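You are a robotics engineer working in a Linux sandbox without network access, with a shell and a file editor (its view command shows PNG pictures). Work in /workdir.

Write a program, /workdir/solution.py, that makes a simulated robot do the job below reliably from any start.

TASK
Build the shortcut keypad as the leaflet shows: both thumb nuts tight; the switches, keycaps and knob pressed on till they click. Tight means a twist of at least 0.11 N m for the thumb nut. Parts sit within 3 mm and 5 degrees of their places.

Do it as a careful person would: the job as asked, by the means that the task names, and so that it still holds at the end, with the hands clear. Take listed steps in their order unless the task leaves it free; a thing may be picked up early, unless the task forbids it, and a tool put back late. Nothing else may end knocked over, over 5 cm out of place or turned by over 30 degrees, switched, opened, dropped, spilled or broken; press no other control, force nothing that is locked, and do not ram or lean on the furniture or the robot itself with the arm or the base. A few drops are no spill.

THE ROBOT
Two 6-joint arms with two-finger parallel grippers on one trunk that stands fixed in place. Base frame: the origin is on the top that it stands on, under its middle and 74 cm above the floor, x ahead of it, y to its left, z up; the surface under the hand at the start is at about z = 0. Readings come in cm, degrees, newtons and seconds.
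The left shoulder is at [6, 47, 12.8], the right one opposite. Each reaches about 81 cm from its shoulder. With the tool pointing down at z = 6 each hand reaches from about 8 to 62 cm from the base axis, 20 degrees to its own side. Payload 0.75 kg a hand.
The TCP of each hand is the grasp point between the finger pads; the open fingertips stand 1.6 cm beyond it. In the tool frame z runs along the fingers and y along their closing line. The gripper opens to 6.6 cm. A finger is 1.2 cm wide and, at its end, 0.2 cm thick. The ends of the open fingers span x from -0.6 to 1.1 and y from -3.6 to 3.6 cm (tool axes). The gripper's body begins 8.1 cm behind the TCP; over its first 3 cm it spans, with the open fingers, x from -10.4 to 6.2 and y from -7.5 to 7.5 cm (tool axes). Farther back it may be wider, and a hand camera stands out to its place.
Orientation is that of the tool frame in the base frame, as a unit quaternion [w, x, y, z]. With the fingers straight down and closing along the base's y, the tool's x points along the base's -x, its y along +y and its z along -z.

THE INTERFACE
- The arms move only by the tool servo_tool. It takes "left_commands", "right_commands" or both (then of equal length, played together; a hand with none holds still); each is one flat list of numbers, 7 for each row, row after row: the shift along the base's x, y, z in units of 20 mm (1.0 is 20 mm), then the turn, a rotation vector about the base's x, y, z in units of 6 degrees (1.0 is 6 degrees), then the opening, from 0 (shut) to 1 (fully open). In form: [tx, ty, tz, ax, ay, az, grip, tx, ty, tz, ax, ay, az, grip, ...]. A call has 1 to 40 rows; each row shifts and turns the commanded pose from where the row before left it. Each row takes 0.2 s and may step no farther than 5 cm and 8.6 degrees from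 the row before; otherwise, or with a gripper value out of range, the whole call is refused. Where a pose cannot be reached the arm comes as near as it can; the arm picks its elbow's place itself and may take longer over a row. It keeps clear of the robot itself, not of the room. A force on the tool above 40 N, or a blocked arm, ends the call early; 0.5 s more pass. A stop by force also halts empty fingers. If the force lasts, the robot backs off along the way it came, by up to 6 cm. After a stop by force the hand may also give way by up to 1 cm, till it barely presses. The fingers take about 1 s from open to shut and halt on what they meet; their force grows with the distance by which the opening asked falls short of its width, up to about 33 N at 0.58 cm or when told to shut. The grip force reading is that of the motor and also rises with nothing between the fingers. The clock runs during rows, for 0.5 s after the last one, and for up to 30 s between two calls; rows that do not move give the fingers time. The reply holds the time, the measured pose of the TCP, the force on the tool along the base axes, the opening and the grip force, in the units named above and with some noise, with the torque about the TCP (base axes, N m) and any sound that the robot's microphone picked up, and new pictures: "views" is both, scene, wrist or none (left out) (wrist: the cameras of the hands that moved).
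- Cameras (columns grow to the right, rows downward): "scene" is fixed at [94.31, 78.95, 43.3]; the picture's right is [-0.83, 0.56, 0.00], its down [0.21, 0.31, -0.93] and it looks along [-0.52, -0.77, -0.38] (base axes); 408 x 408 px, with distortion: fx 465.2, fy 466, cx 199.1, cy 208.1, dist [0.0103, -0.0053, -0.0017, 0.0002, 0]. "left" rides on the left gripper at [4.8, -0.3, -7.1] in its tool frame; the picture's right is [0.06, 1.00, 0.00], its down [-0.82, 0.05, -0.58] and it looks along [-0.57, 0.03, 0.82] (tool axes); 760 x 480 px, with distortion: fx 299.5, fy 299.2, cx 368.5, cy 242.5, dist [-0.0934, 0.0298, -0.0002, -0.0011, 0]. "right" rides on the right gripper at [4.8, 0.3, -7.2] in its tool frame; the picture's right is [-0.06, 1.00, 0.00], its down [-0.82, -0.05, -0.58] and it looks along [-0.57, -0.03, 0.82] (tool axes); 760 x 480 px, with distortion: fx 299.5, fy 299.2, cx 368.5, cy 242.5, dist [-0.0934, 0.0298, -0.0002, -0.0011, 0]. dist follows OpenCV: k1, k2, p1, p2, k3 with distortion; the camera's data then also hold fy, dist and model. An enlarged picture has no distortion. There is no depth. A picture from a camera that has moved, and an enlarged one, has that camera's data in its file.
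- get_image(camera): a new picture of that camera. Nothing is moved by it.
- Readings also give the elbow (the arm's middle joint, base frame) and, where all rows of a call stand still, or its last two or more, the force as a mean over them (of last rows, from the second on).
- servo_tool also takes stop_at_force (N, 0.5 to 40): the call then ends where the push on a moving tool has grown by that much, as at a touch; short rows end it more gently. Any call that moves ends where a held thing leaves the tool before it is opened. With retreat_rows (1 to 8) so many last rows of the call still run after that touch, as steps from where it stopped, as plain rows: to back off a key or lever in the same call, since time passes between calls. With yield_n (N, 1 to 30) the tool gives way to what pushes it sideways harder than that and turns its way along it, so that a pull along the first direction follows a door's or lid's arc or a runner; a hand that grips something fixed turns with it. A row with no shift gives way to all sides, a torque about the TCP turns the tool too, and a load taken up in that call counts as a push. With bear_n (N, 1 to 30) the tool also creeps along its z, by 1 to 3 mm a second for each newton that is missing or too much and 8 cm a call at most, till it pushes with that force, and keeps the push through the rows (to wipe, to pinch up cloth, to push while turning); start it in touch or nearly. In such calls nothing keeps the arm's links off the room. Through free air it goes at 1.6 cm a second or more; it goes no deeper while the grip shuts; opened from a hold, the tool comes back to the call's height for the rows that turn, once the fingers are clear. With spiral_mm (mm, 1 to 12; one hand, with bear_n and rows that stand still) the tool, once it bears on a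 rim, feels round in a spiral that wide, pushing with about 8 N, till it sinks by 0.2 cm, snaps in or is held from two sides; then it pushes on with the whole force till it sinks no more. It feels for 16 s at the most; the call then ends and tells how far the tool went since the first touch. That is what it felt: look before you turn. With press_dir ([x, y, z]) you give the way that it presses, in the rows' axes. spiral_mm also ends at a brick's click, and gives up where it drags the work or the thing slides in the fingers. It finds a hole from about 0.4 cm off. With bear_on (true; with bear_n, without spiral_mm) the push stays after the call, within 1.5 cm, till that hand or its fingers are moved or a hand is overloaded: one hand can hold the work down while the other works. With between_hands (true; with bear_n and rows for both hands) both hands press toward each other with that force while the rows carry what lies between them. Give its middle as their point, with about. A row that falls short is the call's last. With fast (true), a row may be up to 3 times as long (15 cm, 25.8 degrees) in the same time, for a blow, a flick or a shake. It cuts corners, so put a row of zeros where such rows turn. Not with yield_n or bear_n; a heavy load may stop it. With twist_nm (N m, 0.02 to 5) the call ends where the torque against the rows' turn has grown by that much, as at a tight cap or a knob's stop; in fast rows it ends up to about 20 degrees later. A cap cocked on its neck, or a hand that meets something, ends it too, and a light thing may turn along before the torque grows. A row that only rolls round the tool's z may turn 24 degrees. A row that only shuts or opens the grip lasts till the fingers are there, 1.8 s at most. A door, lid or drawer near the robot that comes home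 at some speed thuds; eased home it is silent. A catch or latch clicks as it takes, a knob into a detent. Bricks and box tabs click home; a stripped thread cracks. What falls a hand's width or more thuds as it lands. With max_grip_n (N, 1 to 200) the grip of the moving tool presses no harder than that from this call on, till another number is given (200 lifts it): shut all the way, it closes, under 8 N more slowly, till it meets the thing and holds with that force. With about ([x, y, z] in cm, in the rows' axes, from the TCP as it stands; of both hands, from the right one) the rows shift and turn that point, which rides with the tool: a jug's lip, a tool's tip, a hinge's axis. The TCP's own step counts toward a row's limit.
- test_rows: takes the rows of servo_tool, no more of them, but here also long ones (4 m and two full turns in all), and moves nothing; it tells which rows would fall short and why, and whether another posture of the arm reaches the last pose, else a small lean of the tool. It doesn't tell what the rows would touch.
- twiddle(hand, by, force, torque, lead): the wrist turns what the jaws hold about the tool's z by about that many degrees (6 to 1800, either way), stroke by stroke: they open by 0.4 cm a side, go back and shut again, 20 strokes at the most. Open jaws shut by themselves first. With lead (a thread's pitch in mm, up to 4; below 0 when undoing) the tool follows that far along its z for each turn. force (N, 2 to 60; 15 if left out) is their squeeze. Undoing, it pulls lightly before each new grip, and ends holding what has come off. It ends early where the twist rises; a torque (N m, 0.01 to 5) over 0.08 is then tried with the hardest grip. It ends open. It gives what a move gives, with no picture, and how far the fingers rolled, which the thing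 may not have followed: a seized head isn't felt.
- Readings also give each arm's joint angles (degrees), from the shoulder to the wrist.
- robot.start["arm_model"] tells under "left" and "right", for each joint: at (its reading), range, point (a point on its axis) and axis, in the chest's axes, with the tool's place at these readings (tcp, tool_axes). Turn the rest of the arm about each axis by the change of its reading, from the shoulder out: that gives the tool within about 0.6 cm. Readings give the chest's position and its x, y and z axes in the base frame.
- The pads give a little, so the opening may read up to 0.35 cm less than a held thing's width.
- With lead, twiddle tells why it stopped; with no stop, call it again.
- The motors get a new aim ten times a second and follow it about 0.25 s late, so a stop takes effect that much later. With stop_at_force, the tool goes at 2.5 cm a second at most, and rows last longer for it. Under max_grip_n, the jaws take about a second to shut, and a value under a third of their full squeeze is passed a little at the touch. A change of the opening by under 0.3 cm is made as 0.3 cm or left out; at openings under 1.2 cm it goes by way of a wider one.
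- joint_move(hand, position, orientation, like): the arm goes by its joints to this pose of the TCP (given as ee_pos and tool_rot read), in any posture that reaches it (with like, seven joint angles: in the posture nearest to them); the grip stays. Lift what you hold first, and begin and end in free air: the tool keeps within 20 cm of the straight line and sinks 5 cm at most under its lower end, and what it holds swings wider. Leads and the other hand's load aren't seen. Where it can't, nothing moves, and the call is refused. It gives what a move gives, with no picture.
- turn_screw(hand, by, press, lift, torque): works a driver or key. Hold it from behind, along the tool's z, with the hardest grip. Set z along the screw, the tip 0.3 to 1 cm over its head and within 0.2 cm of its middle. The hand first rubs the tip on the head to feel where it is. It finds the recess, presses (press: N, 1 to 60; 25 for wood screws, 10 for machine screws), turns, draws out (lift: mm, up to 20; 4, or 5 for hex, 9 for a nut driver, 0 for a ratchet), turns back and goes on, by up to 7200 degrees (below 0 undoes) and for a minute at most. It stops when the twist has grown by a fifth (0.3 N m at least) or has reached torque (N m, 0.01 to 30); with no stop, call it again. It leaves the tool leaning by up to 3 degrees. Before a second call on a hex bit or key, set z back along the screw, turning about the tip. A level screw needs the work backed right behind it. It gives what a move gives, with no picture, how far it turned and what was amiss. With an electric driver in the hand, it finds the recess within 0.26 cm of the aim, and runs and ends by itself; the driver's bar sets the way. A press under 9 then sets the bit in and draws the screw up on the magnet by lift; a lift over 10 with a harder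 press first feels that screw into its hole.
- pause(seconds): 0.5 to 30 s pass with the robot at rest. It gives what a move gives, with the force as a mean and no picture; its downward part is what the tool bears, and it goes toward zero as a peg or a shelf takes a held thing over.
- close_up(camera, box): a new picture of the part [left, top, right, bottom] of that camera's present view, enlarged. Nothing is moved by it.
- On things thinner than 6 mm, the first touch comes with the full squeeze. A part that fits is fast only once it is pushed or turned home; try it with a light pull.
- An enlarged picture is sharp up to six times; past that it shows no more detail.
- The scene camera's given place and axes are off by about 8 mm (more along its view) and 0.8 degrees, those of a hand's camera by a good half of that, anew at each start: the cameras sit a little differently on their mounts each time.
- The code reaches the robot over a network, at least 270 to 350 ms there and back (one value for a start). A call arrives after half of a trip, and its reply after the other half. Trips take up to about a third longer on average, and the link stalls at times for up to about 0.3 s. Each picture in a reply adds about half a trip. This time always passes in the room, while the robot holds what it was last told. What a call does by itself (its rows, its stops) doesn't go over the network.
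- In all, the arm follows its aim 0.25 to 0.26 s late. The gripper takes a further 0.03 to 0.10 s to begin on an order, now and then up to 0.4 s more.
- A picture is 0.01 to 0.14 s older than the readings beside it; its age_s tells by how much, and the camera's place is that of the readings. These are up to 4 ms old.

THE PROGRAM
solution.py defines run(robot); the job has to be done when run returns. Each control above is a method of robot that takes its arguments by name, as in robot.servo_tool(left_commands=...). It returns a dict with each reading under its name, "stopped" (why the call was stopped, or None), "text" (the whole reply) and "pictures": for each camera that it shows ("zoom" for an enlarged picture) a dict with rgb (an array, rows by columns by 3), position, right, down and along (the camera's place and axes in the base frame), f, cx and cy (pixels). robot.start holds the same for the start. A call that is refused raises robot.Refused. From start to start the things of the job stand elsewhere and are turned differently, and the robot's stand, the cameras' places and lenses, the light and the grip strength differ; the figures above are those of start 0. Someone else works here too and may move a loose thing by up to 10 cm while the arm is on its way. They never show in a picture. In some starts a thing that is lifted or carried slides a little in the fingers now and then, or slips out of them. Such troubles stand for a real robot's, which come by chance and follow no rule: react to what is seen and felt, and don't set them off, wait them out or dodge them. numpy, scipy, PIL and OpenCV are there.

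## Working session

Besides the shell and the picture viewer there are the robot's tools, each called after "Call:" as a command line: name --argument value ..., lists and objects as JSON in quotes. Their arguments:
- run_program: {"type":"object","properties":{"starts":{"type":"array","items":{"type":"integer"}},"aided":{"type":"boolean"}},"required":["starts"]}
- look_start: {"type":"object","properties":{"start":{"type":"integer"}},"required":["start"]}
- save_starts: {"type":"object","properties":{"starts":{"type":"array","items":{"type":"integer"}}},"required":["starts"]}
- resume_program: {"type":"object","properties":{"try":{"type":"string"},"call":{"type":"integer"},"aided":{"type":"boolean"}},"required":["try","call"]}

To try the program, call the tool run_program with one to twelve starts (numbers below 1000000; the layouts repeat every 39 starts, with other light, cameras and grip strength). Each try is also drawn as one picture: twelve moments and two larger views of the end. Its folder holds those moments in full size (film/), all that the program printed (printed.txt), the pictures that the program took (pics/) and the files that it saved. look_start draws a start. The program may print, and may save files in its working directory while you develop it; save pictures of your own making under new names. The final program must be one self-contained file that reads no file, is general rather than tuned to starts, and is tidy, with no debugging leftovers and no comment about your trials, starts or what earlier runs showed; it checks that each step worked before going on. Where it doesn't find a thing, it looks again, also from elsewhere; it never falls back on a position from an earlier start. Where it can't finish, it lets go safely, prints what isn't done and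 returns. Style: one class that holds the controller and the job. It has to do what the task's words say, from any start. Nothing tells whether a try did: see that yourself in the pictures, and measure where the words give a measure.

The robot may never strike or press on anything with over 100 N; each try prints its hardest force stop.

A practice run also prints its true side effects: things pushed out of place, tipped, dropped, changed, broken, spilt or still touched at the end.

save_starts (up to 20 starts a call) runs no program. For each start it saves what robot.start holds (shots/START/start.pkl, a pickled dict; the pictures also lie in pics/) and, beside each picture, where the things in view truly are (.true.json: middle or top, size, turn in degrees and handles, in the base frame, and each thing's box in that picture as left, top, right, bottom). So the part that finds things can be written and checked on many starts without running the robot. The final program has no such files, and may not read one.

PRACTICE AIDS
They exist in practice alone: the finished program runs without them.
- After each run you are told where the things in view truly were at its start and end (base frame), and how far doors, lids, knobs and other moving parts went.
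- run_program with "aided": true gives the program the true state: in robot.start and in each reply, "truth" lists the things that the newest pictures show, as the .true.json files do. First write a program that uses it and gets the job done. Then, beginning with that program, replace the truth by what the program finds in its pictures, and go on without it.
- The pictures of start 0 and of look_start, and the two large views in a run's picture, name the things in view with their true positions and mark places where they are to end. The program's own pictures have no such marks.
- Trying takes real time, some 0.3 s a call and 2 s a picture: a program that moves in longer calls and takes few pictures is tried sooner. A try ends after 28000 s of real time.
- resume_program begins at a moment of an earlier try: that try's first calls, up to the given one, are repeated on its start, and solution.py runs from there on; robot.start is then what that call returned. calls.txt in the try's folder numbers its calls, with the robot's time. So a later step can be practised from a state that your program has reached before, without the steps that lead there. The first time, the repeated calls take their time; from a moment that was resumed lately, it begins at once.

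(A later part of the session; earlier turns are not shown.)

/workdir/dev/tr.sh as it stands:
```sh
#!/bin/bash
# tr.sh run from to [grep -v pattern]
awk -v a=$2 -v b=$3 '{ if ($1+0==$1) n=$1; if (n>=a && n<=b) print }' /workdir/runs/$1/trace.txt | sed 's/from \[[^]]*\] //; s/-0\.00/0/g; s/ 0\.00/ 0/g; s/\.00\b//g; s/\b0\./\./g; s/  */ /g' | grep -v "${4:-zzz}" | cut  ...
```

Call:
run_program --starts '[41,42,45,52,53,59,66,82,44,46,55,128]' --aided true

```text
start 41: the program ran to its end; ended at 1369 s after 733 calls; force stops 0; side effects: none; picture: runs/037_start41/film.png
truly, at the start (base frame, cm): keypad case middle [49.1, -4.9, 1.6], turned 91.0 degrees; brass weight middle [57.1, -38.8, 0.9], turned 60.0 degrees; keypad board middle [51.9, -35.7, 2.0], turned 60.0 degrees; switch plate middle [45.7, -32.1, 1.5], turned 60.0 degrees; thumb nut middle [54.4, 12.0, 1.1], turned 88.0 degrees; thumb nut middle [54.6, 18.5, 1.1], turned 88.0 degrees; key switch middle [48.4, 11.6, 1.2], turned 88.0 degrees; key switch middle [48.5, 16.6, 1.2], turned 88.0 degrees; key switch middle [48.7, 21.6, 1.2], turned 88.0 degrees; key switch middle [48.8, 26.6, 1.2], turned 88.0 degrees; red keycap middle [42.9, 21.8, 1.0], turned 88.0 degrees; yellow keycap middle [42.6, 11.8, 1.0], turned 88.0 degrees; green keycap middle [43.0, 26.8, 1.0], turned 88.0 degrees; blue keycap middle [42.7, 16.8, 1.0], turned 88.0 degrees; volume knob middle [54.8, 25.5, 1.3], turned 88.0 degrees; leaflet middle [20.2, -9.6, 13.3], turned 95.0 degrees
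truly, at the end (base frame, cm): keypad case middle [33.3, 7.2, 1.6], turned 93.0 degrees; switch plate middle [33.3, 7.2, 2.0], turned 93.0 degrees; thumb nut middle [33.2, -1.4, 3.0], turned 80.0 degrees; thumb nut middle [32.3, 15.8, 3.0], turned 81.0 degrees; key switch middle [33.5, 1.8, 2.5], turned 93.0 degrees; key switch middle [33.2, 9.0, 2.5], turned 93.0 degrees; red keycap middle [33.5, 1.8, 3.5], turned 92.0 degrees; yellow keycap middle [33.4, 4.2, 3.5], turned 93.0 degrees; green keycap middle [33.3, 6.6, 3.5], turned 93.0 degrees; blue keycap middle [33.2, 9.0, 3.5], turned 93.0 degrees; volume knob middle [33.0, 12.3, 3.3], turned 93.0 degrees; yellow t-shirt middle [32.9, 40.2, 3.1], its own corners (two of the hem, then the upper outer ends) [[29.5, 43.0, 0.2], [35.3, 41.9, 0.1], [41.5, 43.4, 0.1], [28.1, 36.5, 0.1]], the middle of its top edge [38.5, 38.6, 2.2], 20% lying open; keypad board tray middle [51.2, -35.4, 0.7], turned 60.0 degrees; keypad switch tray middle [49.4, 19.1, 0.6], turned 88.0 degrees; folded yellow t-shirt middle [49.2, 64.7, 3.5], turned 91.0 degrees; folded yellow t-shirt middle [48.2, 64.3, 1.4], turned 89.0 degrees
The keypad is built.
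mounted 14 cpu 74

start 42: the program ran to its end; ended at 1751 s after 876 calls; force stops 0; side effects: none; picture: runs/037_start42/film.png
truly, at the start (base frame, cm): keypad case middle [49.8, -8.9, 1.6], turned 85.0 degrees; brass weight middle [57.4, -34.8, 0.9], turned 95.0 degrees; keypad board middle [51.4, -35.3, 2.0], turned 95.0 degrees; switch plate middle [44.2, -35.8, 1.5], turned 95.0 degrees; thumb nut middle [59.5, 12.3, 1.1], turned 95.0 degrees; thumb nut middle [59.0, 18.8, 1.1], turned 95.0 degrees; key switch middle [53.6, 11.3, 1.2], turned 95.0 degrees; key switch middle [53.2, 16.3, 1.2], turned 95.0 degrees; key switch middle [52.7, 21.2, 1.2], turned 95.0 degrees; key switch middle [52.3, 26.2, 1.2], turned 95.0 degrees; red keycap middle [46.9, 20.7, 1.0], turned 95.0 degrees; yellow keycap middle [47.8, 10.8, 1.0], turned 95.0 degrees; green keycap middle [46.5, 25.7, 1.0], turned 95.0 degrees; blue keycap middle [47.4, 15.8, 1.0], turned 95.0 degrees; volume knob middle [58.4, 25.8, 1.3], turned 95.0 degrees; leaflet middle [20.0, -5.0, 13.3], turned 79.0 degrees
truly, at the end (base frame, cm): keypad case middle [36.2, 3.2, 1.6], turned 79.0 degrees; switch plate middle [36.1, 3.2, 2.0], turned 79.0 degrees; thumb nut middle [34.0, -5.2, 3.0], turned 35.0 degrees; thumb nut middle [37.3, 11.7, 3.0], turned -28.0 degrees; key switch middle [35.6, 0.2, 2.5], turned 79.0 degrees; key switch middle [36.5, 4.9, 2.5], turned 79.0 degrees; red keycap middle [35.1, -2.1, 3.5], turned 79.0 degrees; yellow keycap middle [35.6, 0.2, 3.5], turned 77.0 degrees; green keycap middle [36.0, 2.6, 3.5], turned 79.0 degrees; blue keycap middle [36.5, 4.9, 3.5], turned 79.0 degrees; volume knob middle [37.1, 8.1, 3.3], turned -11.0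 degrees; yellow t-shirt middle [32.9, 40.2, 3.1], its own corners (two of the hem, then the upper outer ends) [[29.5, 43.0, 0.2], [35.3, 41.9, 0.1], [41.5, 43.4, 0.1], [28.1, 36.5, 0.1]], the middle of its top edge [38.5, 38.6, 2.2], 20% lying open; keypad board tray middle [50.6, -35.3, 0.7], turned 95.0 degrees; keypad switch tray middle [53.8, 18.8, 0.6], turned 95.0 degrees; leaflet middle [20.0, -5.0, 13.3], turned 79.0 degrees
Setback with the thumb nut: the thumb nut is not where it was expected.
The keypad is built.
mounted 14 cpu 103

start 45: the program ran to its end; ended at 1590 s after 804 calls; force stops 0; side effects: none; picture: runs/037_start45/film.png
truly, at the start (base frame, cm): keypad case middle [51.2, -8.7, 1.6], turned 116.0 degrees; brass weight middle [58.9, -35.8, 0.9], turned 89.0 degrees; keypad board middle [52.9, -35.7, 2.0], turned 89.0 degrees; switch plate middle [45.7, -35.6, 1.5], turned 89.0 degrees; thumb nut middle [57.0, 12.3, 1.1], turned 92.0 degrees; thumb nut middle [56.7, 18.8, 1.1], turned 92.0 degrees; key switch middle [51.0, 11.6, 1.2], turned 92.0 degrees; key switch middle [50.8, 16.5, 1.2], turned 92.0 degrees; key switch middle [50.5, 21.5, 1.2], turned 92.0 degrees; key switch middle [50.3, 26.5, 1.2], turned 92.0 degrees; red keycap middle [44.7, 21.3, 1.0], turned 92.0 degrees; yellow keycap middle [45.2, 11.3, 1.0], turned 92.0 degrees; green keycap middle [44.5, 26.3, 1.0], turned 92.0 degrees; blue keycap middle [45.0, 16.3, 1.0], turned 92.0 degrees; volume knob middle [56.4, 25.8, 1.3], turned 92.0 degrees; leaflet middle [21.3, -9.0, 13.3], turned 87.0 degrees
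truly, at the end (base frame, cm): keypad case middle [37.2, 3.8, 1.6], turned 95.0 degrees; switch plate middle [37.2, 3.8, 2.0], turned 95.0 degrees; thumb nut middle [37.4, -4.8, 3.0], turned 55.0 degrees; thumb nut middle [36.0, 12.4, 3.0], turned 81.0 degrees; key switch middle [37.2, 3.2, 2.5], turned 94.0 degrees; key switch middle [37.4, 0.8, 2.5], turned 95.0 degrees; key switch middle [37.6, -1.6, 2.5], turned 95.0 degrees; key switch middle [37.0, 5.6, 2.5], turned 94.0 degrees; red keycap middle [37.6, -1.6, 3.5], turned 94.0 degrees; yellow keycap middle [37.4, 0.8, 3.5], turned 94.0 degrees; green keycap middle [37.2, 3.2, 3.5], turned 94.0 degrees; blue keycap middle [37.0, 5.6, 3.5], turned 94.0 degrees; volume knob middle [36.8, 8.9, 3.3], turned 94.0 degrees; yellow t-shirt middle [32.9, 40.2, 3.1], its own corners (two of the hem, then the upper outer ends) [[29.5, 43.0, 0.2], [35.3, 41.9, 0.1], [41.5, 43.4, 0.1], [28.1, 36.5, 0.1]], the middle of its top edge [38.5, 38.6, 2.2], 20% lying open; keypad board tray middle [52.1, -35.7, 0.7], turned 89.0 degrees; keypad switch tray middle [51.5, 19.1, 0.6], turned 92.0 degrees
The keypad is built.
mounted 14 cpu 85

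start 52: the program ran to its end; ended at 1518 s after 778 calls; force stops 0; side effects: none; picture: runs/037_start52/film.png
truly, at the start (base frame, cm): keypad case middle [50.0, -7.3, 1.6], turned 68.0 degrees; brass weight middle [60.1, -37.2, 0.9], turned 74.0 degrees; keypad board middle [54.3, -35.5, 2.0], turned 74.0 degrees; switch plate middle [47.4, -33.5, 1.5], turned 74.0 degrees; thumb nut middle [56.5, 11.1, 1.1], turned 86.0 degrees; thumb nut middle [57.0, 17.6, 1.1], turned 86.0 degrees; key switch middle [50.5, 11.0, 1.2], turned 86.0 degrees; key switch middle [50.9, 16.0, 1.2], turned 86.0 degrees; key switch middle [51.3, 21.0, 1.2], turned 86.0 degrees; key switch middle [51.6, 26.0, 1.2], turned 86.0 degrees; red keycap middle [45.5, 21.4, 1.0], turned 86.0 degrees; yellow keycap middle [44.7, 11.4, 1.0], turned 86.0 degrees; green keycap middle [45.8, 26.4, 1.0], turned 86.0 degrees; blue keycap middle [45.1, 16.4, 1.0], turned 86.0 degrees; volume knob middle [57.5, 24.5, 1.3], turned 86.0 degrees; leaflet middle [21.4, -5.1, 13.3], turned 75.0 degrees
truly, at the end (base frame, cm): keypad case middle [28.9, 24.4, 1.6], turned 1.0 degrees; switch plate middle [28.9, 24.5, 2.0], turned 1.0 degrees; thumb nut middle [20.3, 24.8, 3.0], turned -30.0 degrees; thumb nut middle [37.5, 25.1, 3.0], turned -102.0 degrees; key switch middle [28.3, 24.4, 2.5], turned 1.0 degrees; key switch middle [25.9, 24.4, 2.5], turned 1.0 degrees; key switch middle [30.7, 24.5, 2.5], turned 1.0 degrees; red keycap middle [23.5, 24.3, 3.5], turned 2.0 degrees; yellow keycap middle [25.9, 24.4, 3.5], turned 1.0 degrees; green keycap middle [28.3, 24.4, 3.5], turned 1.0 degrees; blue keycap middle [30.7, 24.5, 3.5], turned 2.0 degrees; volume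 knob middle [34.0, 24.6, 3.3], turned -119.0 degrees; yellow t-shirt middle [32.9, 40.1, 3.0], its own corners (two of the hem, then the upper outer ends) [[29.5, 43.0, 0.2], [35.3, 41.9, 0.1], [41.5, 43.4, 0.1], [28.1, 36.5, 0.1]], the middle of its top edge [38.1, 38.2, 2.2], 20% lying open; keypad board tray middle [53.3, -35.2, 0.7], turned 74.0 degrees; keypad switch tray middle [51.9, 18.4, 0.6], turned 86.0 degrees; leaflet middle [21.4, -5.2, 13.3], turned 75.0 degrees
Setback with the key switch: the key switch is not where it was expected.
The keypad is built.
mounted 14 cpu 81

start 53: the program ran to its end; ended at 3055 s after 1393 calls; force stops 0; side effects: none; picture: runs/037_start53/film.png
truly, at the start (base frame, cm): keypad case middle [52.4, -2.3, 1.6], turned 86.0 degrees; brass weight middle [57.4, -31.7, 0.9], turned 79.0 degrees; keypad board middle [51.5, -30.6, 2.0], turned 79.0 degrees; switch plate middle [44.4, -29.2, 1.5], turned 79.0 degrees; thumb nut middle [55.6, 16.4, 1.1], turned 86.0 degrees; thumb nut middle [56.1, 22.9, 1.1], turned 86.0 degrees; key switch middle [49.6, 16.3, 1.2], turned 86.0 degrees; key switch middle [50.0, 21.3, 1.2], turned 86.0 degrees; key switch middle [50.3, 26.3, 1.2], turned 86.0 degrees; key switch middle [50.7, 31.3, 1.2], turned 86.0 degrees; red keycap middle [44.5, 26.7, 1.0], turned 86.0 degrees; yellow keycap middle [43.8, 16.8, 1.0], turned 86.0 degrees; green keycap middle [44.9, 31.7, 1.0], turned 86.0 degrees; blue keycap middle [44.2, 21.8, 1.0], turned 86.0 degrees; volume knob middle [56.6, 29.9, 1.3], turned 86.0 degrees; leaflet middle [21.2, 0.3, 13.3], turned 80.0 degrees
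truly, at the end (base frame, cm): keypad case middle [40.0, -2.9, 1.6], turned 82.0 degrees; keypad board middle [40.0, -2.8, 2.3], turned 82.0 degrees; switch plate middle [39.9, -2.9, 2.0], turned 82.0 degrees; thumb nut middle [55.7, 16.3, 1.1], turned 86.0 degrees; thumb nut middle [55.8, 22.3, 1.1], turned -112.0 degrees; key switch middle [49.7, 16.3, 1.2], turned 86.0 degrees; key switch middle [50.1, 21.3, 1.2], turned 86.0 degrees; key switch middle [50.5, 26.2, 1.2], turned 86.0 degrees; key switch middle [50.8, 31.2, 1.2], turned 86.0 degrees; red keycap middle [44.7, 26.7, 1.0], turned 86.0 degrees; yellow keycap middle [43.9, 16.7, 1.0], turned 86.0 degrees; green keycap middle [45.1, 31.7, 1.0], turned 86.0 degrees; blue keycap middle [44.3, 21.7, 1.0], turned 86.0 degrees; volume knob middle [56.7, 29.8, 1.3], turned 86.0 degrees; keypad board tray middle [50.7, -30.4, 0.7], turned 79.0 degrees; yellow t-shirt middle [32.9, 45.2, 3.1], its own corners (two of the hem, then the upper outer ends) [[29.5, 48.0, 0.2], [35.3, 46.9, 0.1], [41.5, 48.4, 0.1], [28.1, 41.5, 0.1]], the middle of its top edge [38.5, 43.6, 2.2], 20% lying open
Setback with the brass weight: the brass weight is not in its place.
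Setback with the thumb nut: the thumb nut has not caught on its stud.
Setback with the thumb nut: the fingers do not get down beside the thumb nut.
Setback with the thumb nut: the fingers do not get down beside the thumb nut.
Setback with the thumb nut: the thumb nut will not stand upright.
Setback with the thumb nut: the thumb nut will not stand upright.
Setback with the thumb nut: the thumb nut will not stand upright.
Setback with the thumb nut: the thumb nut will not stand upright.
Setback with the thumb nut: the thumb nut will not stand upright.
Setback with the thumb nut: the thumb nut will not stand upright.
Setback with the thumb nut: the thumb nut will not stand upright.
Setback with the thumb nut: the thumb nut will not stand upright.
Setback with the thumb nut: the thumb nut will not stand upright.
Stopped, as the thumb nut could not be mounted. Not mounted: thumb nut, thumb nut, key switch, key switch, key switch, key switch, red keycap, yellow keycap, green keycap, blue keycap, knob.
mounted 3 cpu 234

start 59: the program ran to its end; ended at 3594 s after 1777 calls; force stops 0; side effects: none; picture: runs/037_start59/film.png
truly, at the start (base frame, cm): keypad case middle [50.8, -6.7, 1.6], turned 89.0 degrees; brass weight middle [60.2, -31.6, 0.9], turned 100.0 degrees; keypad board middle [54.2, -32.7, 2.0], turned 100.0 degrees; switch plate middle [47.1, -33.9, 1.5], turned 100.0 degrees; thumb nut middle [55.8, 11.0, 1.1], turned 83.0 degrees; thumb nut middle [56.6, 17.4, 1.1], turned 83.0 degrees; key switch middle [49.8, 11.3, 1.2], turned 83.0 degrees; key switch middle [50.4, 16.2, 1.2], turned 83.0 degrees; key switch middle [51.1, 21.2, 1.2], turned 83.0 degrees; key switch middle [51.7, 26.2, 1.2], turned 83.0 degrees;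 red keycap middle [45.3, 22.0, 1.0], turned 83.0 degrees; yellow keycap middle [44.0, 12.0, 1.0], turned 83.0 degrees; green keycap middle [46.0, 26.9, 1.0], turned 83.0 degrees; blue keycap middle [44.7, 17.0, 1.0], turned 83.0 degrees; volume knob middle [57.6, 24.4, 1.3], turned 83.0 degrees; leaflet middle [22.5, -7.8, 13.3], turned 87.0 degrees
truly, at the end (base frame, cm): keypad case middle [28.8, 23.4, 1.6], turned -1.0 degrees; keypad board middle [28.8, 23.5, 2.3], turned -1.0 degrees; switch plate middle [28.8, 23.5, 2.0], turned -1.0 degrees; thumb nut middle [20.2, 24.1, 3.0], turned -36.0 degrees; thumb nut middle [37.4, 23.7, 3.0], turned -106.0 degrees; key switch middle [28.2, 23.5, 2.5], turned -1.0 degrees; key switch middle [25.8, 23.5, 2.5], turned -1.0 degrees; key switch middle [23.4, 23.6, 2.5], turned -1.0 degrees; key switch middle [30.6, 23.4, 2.5], turned -1.0 degrees; red keycap middle [50.3, 16.8, 1.0], turned 42.0 degrees; yellow keycap middle [43.6, 12.6, 1.0], turned 81.0 degrees; green keycap middle [45.9, 27.4, 1.0], turned 81.0 degrees; blue keycap middle [44.4, 17.5, 1.0], turned 81.0 degrees; volume knob middle [57.4, 24.6, 1.3], turned 81.0 degrees; yellow t-shirt middle [32.9, 40.2, 3.1], its own corners (two of the hem, then the upper outer ends) [[29.5, 43.0, 0.2], [35.3, 41.9, 0.1], [41.5, 43.4, 0.1], [28.1, 36.5, 0.1]], the middle of its top edge [38.4, 38.5, 2.2], 20% lying open; keypad board tray middle [53.5, -32.8, 0.7], turned 100.0 degrees
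Setback with the red keycap: the left hand was stopped (stopped in row 12 (left hand): the held thing left the tool; the commanded pose is now the measured one).
Setback with the red keycap: the fingers do not get down beside the red keycap.
Setback with the red keycap: the fingers do not get down beside the red keycap.
Setback with the red keycap: the red keycap will not stand upright.
Setback with the red keycap: the red keycap will not stand upright.
Setback with the red keycap: the red keycap will not stand upright.
Setback with the red keycap: the red keycap will not stand upright.
Setback with the red keycap: the red keycap will not stand upright.
Setback with the red keycap: the red keycap will not stand upright.
Setback with the red keycap: the red keycap will not stand upright.
Setback with the red keycap: the red keycap will not stand upright.
Setback with the red keycap: the red keycap will not stand upright.
Stopped, as the red keycap could not be mounted. Not mounted: red keycap, yellow keycap, green keycap, blue keycap, knob.
mounted 9 cpu 315

start 66: the program ran to its end; ended at 1366 s after 718 calls; force stops 0; side effects: none; picture: runs/037_start66/film.png
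truly, at the start (base frame, cm): keypad case middle [51.1, 2.9, 1.6], turned 93.0 degrees; brass weight middle [57.4, -23.5, 0.9], turned 82.0 degrees; keypad board middle [51.4, -22.6, 2.0], turned 82.0 degrees; switch plate middle [44.3, -21.6, 1.5], turned 82.0 degrees; thumb nut middle [57.3, 22.6, 1.1], turned 91.0 degrees; thumb nut middle [57.2, 29.1, 1.1], turned 91.0 degrees; key switch middle [51.3, 22.0, 1.2], turned 91.0 degrees; key switch middle [51.2, 27.0, 1.2], turned 91.0 degrees; key switch middle [51.1, 32.0, 1.2], turned 91.0 degrees; key switch middle [51.0, 37.0, 1.2], turned 91.0 degrees; red keycap middle [45.3, 31.9, 1.0], turned 91.0 degrees; yellow keycap middle [45.5, 21.9, 1.0], turned 91.0 degrees; green keycap middle [45.2, 36.9, 1.0], turned 91.0 degrees; blue keycap middle [45.4, 26.9, 1.0], turned 91.0 degrees; volume knob middle [57.0, 36.1, 1.3], turned 91.0 degrees; leaflet middle [19.0, 0.9, 13.3], turned 99.0 degrees
truly, at the end (base frame, cm): keypad case middle [36.6, 4.1, 1.6], turned 80.0 degrees; switch plate middle [36.6, 4.1, 2.0], turned 80.0 degrees; thumb nut middle [34.6, -4.3, 3.0], turned 63.0 degrees; thumb nut middle [37.7, 12.6, 3.0], turned 63.0 degrees; key switch middle [37.0, 5.9, 2.5], turned 79.0 degrees; red keycap middle [35.7, -1.2, 3.5], turned 81.0 degrees; yellow keycap middle [36.1, 1.2, 3.5], turned 79.0 degrees; green keycap middle [36.5, 3.5, 3.5], turned 80.0 degrees; blue keycap middle [37.0, 5.9, 3.5], turned 79.0 degrees; volume knob middle [37.6, 9.1, 3.3], turned 79.0 degrees; keypad switch tray middle [52.0, 29.5, 0.6], turned 91.0 degrees; yellow t-shirt middle [32.9, 50.2, 3.1], its own corners (two of the hem, then the upper outer ends) [[29.5, 53.0, 0.2], [35.3, 51.9, 0.1], [41.5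, 53.4, 0.1], [28.1, 46.5, 0.1]], the middle of its top edge [38.5, 48.6, 2.2], 20% lying open; keypad board tray middle [50.8, -22.5, 0.7], turned 82.0 degrees; leaflet middle [19.0, 0.9, 13.3], turned 99.0 degrees
The keypad is built.
mounted 14 cpu 78

start 82: the program ran to its end; ended at 1443 s after 754 calls; force stops 0; side effects: none; picture: runs/037_start82/film.png
truly, at the start (base frame, cm): keypad case middle [48.7, -5.9, 1.6], turned 76.0 degrees; brass weight middle [58.6, -33.0, 0.9], turned 107.0 degrees; keypad board middle [52.8, -34.7, 2.0], turned 107.0 degrees; switch plate middle [46.0, -36.8, 1.5], turned 107.0 degrees; thumb nut middle [56.7, 12.0, 1.1], turned 92.0 degrees; thumb nut middle [56.5, 18.5, 1.1], turned 92.0 degrees; key switch middle [50.7, 11.3, 1.2], turned 92.0 degrees; key switch middle [50.6, 16.3, 1.2], turned 92.0 degrees; key switch middle [50.4, 21.3, 1.2], turned 92.0 degrees; key switch middle [50.3, 26.3, 1.2], turned 92.0 degrees; red keycap middle [44.6, 21.1, 1.0], turned 92.0 degrees; yellow keycap middle [44.9, 11.1, 1.0], turned 92.0 degrees; green keycap middle [44.5, 26.1, 1.0], turned 92.0 degrees; blue keycap middle [44.8, 16.1, 1.0], turned 92.0 degrees; volume knob middle [56.3, 25.5, 1.3], turned 92.0 degrees; leaflet middle [22.0, -5.5, 13.3], turned 82.0 degrees
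truly, at the end (base frame, cm): keypad case middle [28.5, 27.0, 1.6], turned -5.0 degrees; switch plate middle [28.5, 26.9, 2.0], turned -5.0 degrees; thumb nut middle [19.9, 28.2, 3.0], turned -44.0 degrees; thumb nut middle [37.1, 26.8, 3.0], turned -19.0 degrees; key switch middle [27.9, 27.0, 2.5], turned -5.0 degrees; key switch middle [30.2, 26.8, 2.5], turned -5.0 degrees; red keycap middle [23.1, 27.4, 3.5], turned -5.0 degrees; yellow keycap middle [25.5, 27.2, 3.5], turned -5.0 degrees; green keycap middle [27.9, 27.0, 3.5], turned -5.0 degrees; blue keycap middle [30.2, 26.8, 3.5], turned -5.0 degrees; volume knob middle [33.5, 26.5, 3.3], turned -4.0 degrees; yellow t-shirt middle [33.0, 40.1, 2.9], its own corners (two of the hem, then the upper outer ends) [[29.5, 43.0, 0.2], [35.3, 41.9, 0.1], [41.5, 43.4, 0.1], [28.1, 36.6, 0.1]], the middle of its top edge [38.1, 37.7, 2.4], 20% lying open; keypad board tray middle [52.1, -35.0, 0.7], turned 107.0 degrees; keypad switch tray middle [51.3, 18.8, 0.6], turned 92.0 degrees; leaflet middle [22.0, -5.5, 13.3], turned 82.0 degrees
Setback with the blue keycap: the blue keycap is not where it was expected.
The keypad is built.
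mounted 14 cpu 80

start 44: the program ran to its end; ended at 1566 s after 813 calls; force stops 0; side effects: none; picture: runs/037_start44/film.png
truly, at the start (base frame, cm): keypad case middle [50.3, 5.2, 1.6], turned 91.0 degrees; brass weight middle [59.3, -24.3, 0.9], turned 80.0 degrees; keypad board middle [53.4, -23.2, 2.0], turned 80.0 degrees; switch plate middle [46.3, -21.9, 1.5], turned 80.0 degrees; thumb nut middle [55.1, 22.3, 1.1], turned 88.0 degrees; thumb nut middle [55.4, 28.8, 1.1], turned 88.0 degrees; key switch middle [49.1, 22.0, 1.2], turned 88.0 degrees; key switch middle [49.3, 27.0, 1.2], turned 88.0 degrees; key switch middle [49.5, 32.0, 1.2], turned 88.0 degrees; key switch middle [49.6, 37.0, 1.2], turned 88.0 degrees; red keycap middle [43.7, 32.2, 1.0], turned 88.0 degrees; yellow keycap middle [43.3, 22.2, 1.0], turned 88.0 degrees; green keycap middle [43.8, 37.2, 1.0], turned 88.0 degrees; blue keycap middle [43.5, 27.2, 1.0], turned 88.0 degrees; volume knob middle [55.6, 35.8, 1.3], turned 88.0 degrees; leaflet middle [20.6, 2.0, 13.3], turned 87.0 degrees
truly, at the end (base frame, cm): keypad case middle [38.6, 3.5, 1.6], turned 88.0 degrees; switch plate middle [38.6, 3.5, 2.0], turned 88.0 degrees; thumb nut middle [37.8, -5.1, 3.0], turned 88.0 degrees; thumb nut middle [38.4, 12.1, 3.0], turned 75.0 degrees; key switch middle [38.4, -1.9, 2.5], turned 88.0 degrees; key switch middle [38.6, 5.3, 2.5], turned 88.0 degrees; red keycap middle [38.4, -1.9, 3.5], turned 88.0 degrees; yellow keycap middle [38.5, 0.5, 3.5], turned 88.0 degrees; green keycap middle [38.6, 2.9, 3.5], turned 88.0 degrees; blue keycap middle [38.6, 5.3, 3.5], turned 88.0 degrees; volume knob middle [38.8, 8.5, 3.3], turned 89.0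 degrees; keypad switch tray middle [50.4, 29.5, 0.6], turned 88.0 degrees; yellow t-shirt middle [32.9, 50.2, 3.1], its own corners (two of the hem, then the upper outer ends) [[29.5, 53.0, 0.2], [35.3, 51.9, 0.1], [41.5, 53.4, 0.1], [28.1, 46.5, 0.1]], the middle of its top edge [38.5, 48.6, 2.2], 20% lying open; keypad board tray middle [52.2, -23.0, 0.7], turned 80.0 degrees; leaflet middle [20.6, 2.0, 13.3], turned 87.0 degrees; folded yellow t-shirt middle [49.2, 74.7, 3.5], turned 91.0 degrees
Setback with the key switch: the key switch is not where it was expected.
Setback with the knob: the knob does not go onto its seat.
The keypad is built.
mounted 14 cpu 87

start 46: the program ran to its end; ended at 1681 s after 844 calls; force stops 0; side effects: none; picture: runs/037_start46/film.png
truly, at the start (base frame, cm): keypad case middle [44.6, -6.8, 1.6], turned 106.0 degrees; brass weight middle [53.7, -33.9, 0.9], turned 94.0 degrees; keypad board middle [47.7, -34.3, 2.0], turned 94.0 degrees; switch plate middle [40.5, -34.8, 1.5], turned 94.0 degrees; thumb nut middle [54.1, 13.8, 1.1], turned 102.0 degrees; thumb nut middle [52.8, 20.1, 1.1], turned 102.0 degrees; key switch middle [48.4, 12.0, 1.2], turned 102.0 degrees; key switch middle [47.3, 16.9, 1.2], turned 102.0 degrees; key switch middle [46.3, 21.8, 1.2], turned 102.0 degrees; key switch middle [45.2, 26.7, 1.2], turned 102.0 degrees; red keycap middle [40.6, 20.5, 1.0], turned 102.0 degrees; yellow keycap middle [42.7, 10.8, 1.0], turned 102.0 degrees; green keycap middle [39.5, 25.4, 1.0], turned 102.0 degrees; blue keycap middle [41.7, 15.7, 1.0], turned 102.0 degrees; volume knob middle [51.3, 27.0, 1.3], turned 102.0 degrees; leaflet middle [18.0, -8.6, 13.3], turned 91.0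 degrees
truly, at the end (base frame, cm): keypad case middle [33.4, 2.7, 1.6], turned 88.0 degrees; switch plate middle [33.4, 2.7, 2.0], turned 88.0 degrees; thumb nut middle [32.6, -5.9, 3.0], turned 102.0 degrees; thumb nut middle [33.1, 11.3, 3.0], turned 75.0 degrees; key switch middle [33.5, 4.5, 2.5], turned 89.0 degrees; red keycap middle [33.3, -2.7, 3.5], turned 89.0 degrees; yellow keycap middle [33.3, -0.3, 3.5], turned 89.0 degrees; green keycap middle [33.4, 2.1, 3.5], turned 88.0 degrees; blue keycap middle [33.5, 4.5, 3.5], turned 87.0 degrees; volume knob middle [33.5, 7.7, 3.3], turned 89.0 degrees; keypad board tray middle [46.9, -34.3, 0.7], turned 94.0 degrees; keypad switch tray middle [47.6, 19.5, 0.6], turned 102.0 degrees; leaflet middle [18.0, -8.6, 13.3], turned 91.0 degrees
Setback with the thumb nut: the case is not where it was expected.
Setback with the thumb nut: the case is not where it was expected.
The keypad is built.
mounted 14 cpu 90

start 55: the program ran to its end; ended at 56 s after 18 calls; force stops 0; side effects: none; picture: runs/037_start55/film.png
truly, at the start (base frame, cm): keypad case middle [49.5, -8.0, 1.6], turned 102.0 degrees; brass weight middle [58.7, -34.7, 0.9], turned 100.0 degrees; keypad board middle [52.7, -35.7, 2.0], turned 100.0 degrees; switch plate middle [45.7, -36.9, 1.5], turned 100.0 degrees; thumb nut middle [56.7, 12.0, 1.1], turned 90.0 degrees; thumb nut middle [56.7, 18.5, 1.1], turned 90.0 degrees; key switch middle [50.7, 11.5, 1.2], turned 90.0 degrees; key switch middle [50.7, 16.5, 1.2], turned 90.0 degrees; key switch middle [50.7, 21.5, 1.2], turned 90.0 degrees; key switch middle [50.7, 26.5, 1.2], turned 90.0 degrees; red keycap middle [44.9, 21.5, 1.0], turned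 90.0 degrees; yellow keycap middle [44.9, 11.5, 1.0], turned 90.0 degrees; green keycap middle [44.9, 26.5, 1.0], turned 90.0 degrees; blue keycap middle [44.9, 16.5, 1.0], turned 90.0 degrees; volume knob middle [56.7, 25.5, 1.3], turned 90.0 degrees; leaflet middle [23.5, -9.7, 13.3], turned 77.0 degrees
truly, at the end (base frame, cm): keypad case middle [49.5, -8.0, 1.6], turned 102.0 degrees; brass weight middle [58.7, -34.7, 0.9], turned 100.0 degrees; keypad board middle [52.7, -35.7, 2.0], turned 100.0 degrees; switch plate middle [45.7, -36.9, 1.5], turned 100.0 degrees; thumb nut middle [56.7, 12.0, 1.1], turned 90.0 degrees; thumb nut middle [56.7, 18.5, 1.1], turned 90.0 degrees; key switch middle [50.7, 11.5, 1.2], turned 90.0 degrees; key switch middle [50.7, 16.5, 1.2], turned 90.0 degrees; key switch middle [50.7, 21.5, 1.2], turned 90.0 degrees; key switch middle [50.7, 26.5, 1.2], turned 90.0 degrees; red keycap middle [44.9, 21.5, 1.0], turned 90.0 degrees; yellow keycap middle [44.9, 11.5, 1.0], turned 90.0 degrees; green keycap middle [44.9, 26.5, 1.0], turned 90.0 degrees; blue keycap middle [44.9, 16.5, 1.0], turned 90.0 degrees; volume knob middle [56.7, 25.5, 1.3], turned 90.0 degrees; yellow t-shirt middle [32.9, 40.2, 3.1], its own corners (two of the hem, then the upper outer ends) [[29.5, 43.0, 0.2], [35.3, 41.9, 0.1], [41.5, 43.4, 0.1], [28.1, 36.5, 0.1]], the middle of its top edge [38.5, 38.6, 2.2], 20% lying open
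Stopped, as the leaflet is nowhere to be seen. Not mounted: brass weight, board, switch plate, thumb nut, thumb nut, key switch, key switch, key switch, key switch, red keycap, yellow keycap, green keycap, blue keycap, knob.
mounted 0 cpu 13

start 128: the program ran to its end; ended at 1534 s after 794 calls; force stops 0; side effects: none; picture: runs/037_start128/film.png
truly, at the start (base frame, cm): keypad case middle [52.1, -7.6, 1.6], turned 98.0 degrees; brass weight middle [59.4, -35.0, 0.9], turned 79.0 degrees; keypad board middle [53.4, -33.9, 2.0], turned 79.0 degrees; switch plate middle [46.4, -32.6, 1.5], turned 79.0 degrees; thumb nut middle [58.7, 11.8, 1.1], turned 88.0 degrees; thumb nut middle [59.0, 18.3, 1.1], turned 88.0 degrees; key switch middle [52.7, 11.5, 1.2], turned 88.0 degrees; key switch middle [52.9, 16.5, 1.2], turned 88.0 degrees; key switch middle [53.1, 21.5, 1.2], turned 88.0 degrees; key switch middle [53.2, 26.5, 1.2], turned 88.0 degrees; red keycap middle [47.3, 21.7, 1.0], turned 88.0 degrees; yellow keycap middle [46.9, 11.7, 1.0], turned 88.0 degrees; green keycap middle [47.4, 26.7, 1.0], turned 88.0 degrees; blue keycap middle [47.1, 16.7, 1.0], turned 88.0 degrees; volume knob middle [59.2, 25.3, 1.3], turned 88.0 degrees; leaflet middle [22.3, -5.5, 13.3], turned 97.0 degrees
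truly, at the end (base frame, cm): keypad case middle [36.1, 9.6, 1.6], turned 95.0 degrees; switch plate middle [36.1, 9.5, 2.0], turned 95.0 degrees; thumb nut middle [36.3, 1.0, 3.0], turned 60.0 degrees; thumb nut middle [34.8, 18.1, 3.0], turned 56.0 degrees; key switch middle [36.1, 8.9, 2.5], turned 95.0 degrees; key switch middle [36.3, 6.5, 2.5], turned 95.0 degrees; key switch middle [36.5, 4.2, 2.5], turned 95.0 degrees; key switch middle [35.9, 11.3, 2.5], turned 95.0 degrees; red keycap middle [36.5, 4.2, 3.5], turned -175.0 degrees; yellow keycap middle [36.3, 6.5, 3.5], turned 94.0 degrees; green keycap middle [36.1, 8.9, 3.5], turned 95.0 degrees; blue keycap middle [35.9, 11.3, 3.5], turned 95.0 degrees; volume knob middle [35.7, 14.6, 3.3], turned -25.0 degrees; yellow t-shirt middle [32.9, 40.2, 3.1], its own corners (two of the hem, then the upper outer ends) [[29.5, 43.0, 0.2], [35.3, 41.9, 0.1], [41.5, 43.4, 0.1], [28.1, 36.5, 0.1]], the middle of its top edge [38.5, 38.6, 2.2], 20% lying open; keypad board tray middle [52.7, -33.8, 0.7], turned 79.0 degrees; keypad switch tray middle [53.8, 19.0, 0.6], turned 88.0 degrees
Setback with the red keycap: the left hand was stopped (stopped in row 9 (left hand): the held thing left the tool; the commanded pose is now the measured one).
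The keypad is built.
mounted 14 cpu 82
```

```bash
cd /workdir; W=200 dev/tr.sh 037_start55 8 18 | grep -v "fit tray"; grep "study\|Setback" runs/037_start59/trace.txt | cut -c1-110 | head -14; grep " tumble \| pick left (" runs/037_start59/trace.txt | cut -c1-130 | head -24
```

```text
 8 29.7 . level [51.47 18.81 0 0 0 92.94] twist [3.75 2.18 0] lift -.54
 8 29.7 find_large left tray .. [50 22 0 0 0 90] 90 -> [51.47 18.81 0 0 0 92.94]
 8 29.7 square_up left
 9 34.8 > mv l [37.92 27.27 15.50 -13.57 1.03 89.94] err [.19 -.13 -.51 .65 .97 0] F [7.5, -3.2, .8] sp 12.7
 10 34.8 . level [52 19.44 0 0 0 93.52] twist [3.73 2.16 0] lift -.56
 11 41.0 > mv l [37.04 17 18.26 0 28 0] err [-.05 -.07 0 -.26 .17 .10] F [-4.4, 2.7, -2.5] sp 3.9
 12 41.0 . level [51.06 18.39 0 0 0 89.37] twist [2.95 2.32 -3.40] lift -.35
 12 41.0 . fit leaflet [34.41 8.75 0 0 .02 76.63] share .69 n 52 true [23.5, -9.7, 13.3] 77.0 0 d [-3.33 .25]
 12 41.0 . fit leaflet [40.77 7.24 0 -.01 -.05 76.69] share .57 n 36 true [23.5, -9.7, 13.3] 77.0 0 d [3.04 -1.27]
 13 45.3 > mv l [37.04 27 18.26 0 28 0] err [.18 .01 -.21 -.17 .42 -.16] F [7.7, -2.0, 1.7] sp 8.6
 14 45.3 . level [51.15 18.36 0 0 0 89.58] twist [2.86 1.91 -3.39] lift -.37
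 14 45.3 . fit leaflet [43.94 30.02 0 .02 -.01 89.56] share .15 n 14 true [23.5, -9.7, 13.3] 77.0 0 d [10.62 18.79]
 15 49.2 > mv l [34.04 20 18.26 0 28 0] err [.02 -.05 .08 -.04 .02 -.05] F [-2.9, 2.3, -2.8] sp 7.7
 16 49.2 . level [51 18.20 0 0 0 89.58] twist [2.57 1.95 -3.40] lift -.31
 16 49.2 . fit leaflet [31.01 9.29 0 -.02 -.07 76.91] share .46 n 32 true [23.5, -9.7, 13.3] 77.0 0 d [-6.64 .72]
 16 49.2 . fit leaflet [37.17 7.86 0 -.02 -.10 76.95] share .82 n 32 true [23.5, -9.7, 13.3] 77.0 0 d [-.47 -.72]
 16 49.2 . fit leaflet [25.17 10.67 0 -.01 -.08 77.15] share .30 n 19 true [23.5, -9.7, 13.3] 77.0 0 d [-12.41 2.04]
 16 49.2 recover
 17 52.8 > mv l [34.06 19.95 18.39 -.16 28.26 -.11] err [.01 -.01 .05 .03 0 .11] F [-4.3, 2.9, -2.3] sp 7.6
Stopped, as the leaflet is nowhere to be seen. Not mounted: brass weight, board, switch plate, thumb nut, thumb nut, key switch, key switch, key switch, key switch, red keycap, yellow keycap, green ke
 18 56.2 > mv l [42.33 36 16.60 0 0 0] err [-.14 .07 .19 -.19 -.24 -.19] F [.3, -.9, -.4] sp 14.5
== state 18 end t 56.2
mounted 0 cpu 13
Setback with the red keycap: the left hand was stopped (stopped in row 12 (left hand): the held thing left the
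 573 1133.8   study left red [28.77 19.10 -0.00 -0.00 -0.00 115.78] [0.00 0.00 0.00] -> ..
Setback with the red keycap: the fingers do not get down beside the red keycap.
 586 1163.7   study left red [28.95 19.17 0.00 -0.00 -0.00 116.04] [0.00 0.00 0.00] -> ..
Setback with the red keycap: the fingers do not get down beside the red keycap.
 599 1191.1   study left red [29.35 18.56 0.00 -0.00 -0.00 115.69] [0.00 0.00 0.00] -> ..
 625 1252.8   study left red [50.45 17.02 0.45 -0.00 -0.00 50.99] [0.72 0.70 -0.00] -> ..
 645 1293.4   study left red [50.55 16.50 0.45 -0.00 -0.00 45.73] [0.72 0.69 -0.00] -> ..
 670 1344.1   study left red [50.63 16.30 0.45 -0.00 -0.00 45.64] [0.72 0.70 -0.00] -> ..
 690 1384.2   study left red [50.73 16.57 0.45 -0.00 -0.00 45.77] [0.71 0.70 -0.00] -> ..
 715 1433.8   study left red [50.47 16.24 0.45 -0.00 -0.00 43.86] [0.72 0.70 -0.00] -> ..
Setback with the red keycap: the red keycap will not stand upright.
 738 1479.3   study left red [50.50 16.56 0.45 -0.00 -0.00 48.76] [0.00 0.00 0.00] -> ..
 759 1521.1   study left red [50.52 16.43 0.45 -0.00 -0.00 45.15] [0.72 0.70 -0.00] -> ..
 573 1133.8   tumble left (red,180) [28.96 18.92 0.60 -0.00 -0.00 116.21]
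 573 1133.8    pick left (red,180) [28.96 18.92 0.60 -0.00 -0.00 116.21] [0.11 -0.00 1.98 0.00 18.00 180.00]
 586 1163.7   tumble left (red,180) [28.89 18.86 0.76 -0.00 -0.00 116.21]
 586 1163.7    pick left (red,180) [28.89 18.86 0.76 -0.00 -0.00 26.21] [0.37 0.00 1.80 0.00 2.00 0.00]
 599 1191.1   tumble left (red,180) [28.79 18.73 0.80 -0.00 -0.00 -154.07]
 599 1191.1    pick left (red,180) [28.79 18.73 0.80 -0.00 -0.00 115.93] [-0.15 0.00 1.90 0.00 8.00 180.00]
 625 1252.8   tumble left (red,180) [50.78 16.71 0.80 -0.00 -0.00 50.58]
 625 1252.8    pick left (red,180) [50.78 16.71 0.80 -0.00 -0.00 50.58] [0.37 0.00 1.80 0.00 2.00 0.00]
 645 1293.4   tumble left (red,180) [50.73 16.22 0.83 -0.00 -0.00 44.55]
 645 1293.4    pick left (red,180) [50.73 16.22 0.83 -0.00 -0.00 44.55] [0.37 0.00 1.80 0.00 2.00 0.00]
 670 1344.1   tumble left (red,180) [50.79 16.02 0.84 -0.00 -0.00 44.64]
 670 1344.1    pick left (red,180) [50.79 16.02 0.84 -0.00 -0.00 44.64] [0.37 0.00 1.80 0.00 2.00 0.00]
 690 1384.2   tumble left (red,180) [50.92 16.28 0.84 -0.00 -0.00 44.93]
 690 1384.2    pick left (red,180) [50.92 16.28 0.84 -0.00 -0.00 44.93] [0.37 0.00 1.80 0.00 2.00 0.00]
 715 1433.8   tumble left (red,180) [50.64 16.04 0.84 -0.00 -0.00 42.54]
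 715 1433.8    pick left (red,180) [50.64 16.04 0.84 -0.00 -0.00 42.54] [0.37 0.00 1.80 0.00 2.00 0.00]
 738 1479.3   tumble left (red,180) [50.65 16.29 0.84 -0.00 -0.00 47.97]
 738 1479.3    pick left (red,180) [50.65 16.29 0.84 -0.00 -0.00 47.97] [0.37 0.00 1.80 0.00 2.00 0.00]
 759 1521.1   tumble left (red,180) [50.73 16.17 0.83 -0.00 -0.00 43.97]
 759 1521.1    pick left (red,180) [50.73 16.17 0.83 -0.00 -0.00 43.97] [0.37 0.00 1.80 0.00 2.00 0.00]
 780 1563.3   tumble left (red,180) [51.07 16.38 0.85 -0.00 -0.00 49.43]
 780 1563.3    pick left (red,180) [51.07 16.38 0.85 -0.00 -0.00 49.43] [0.37 0.00 1.80 0.00 2.00 0.00]
 800 1602.3   tumble left (red,180) [51.05 16.63 0.82 -0.00 -0.00 44.56]
 800 1602.3    pick left (red,180) [51.05 16.63 0.82 -0.00 -0.00 44.56] [0.37 0.00 1.80 0.00 2.00 0.00]
```

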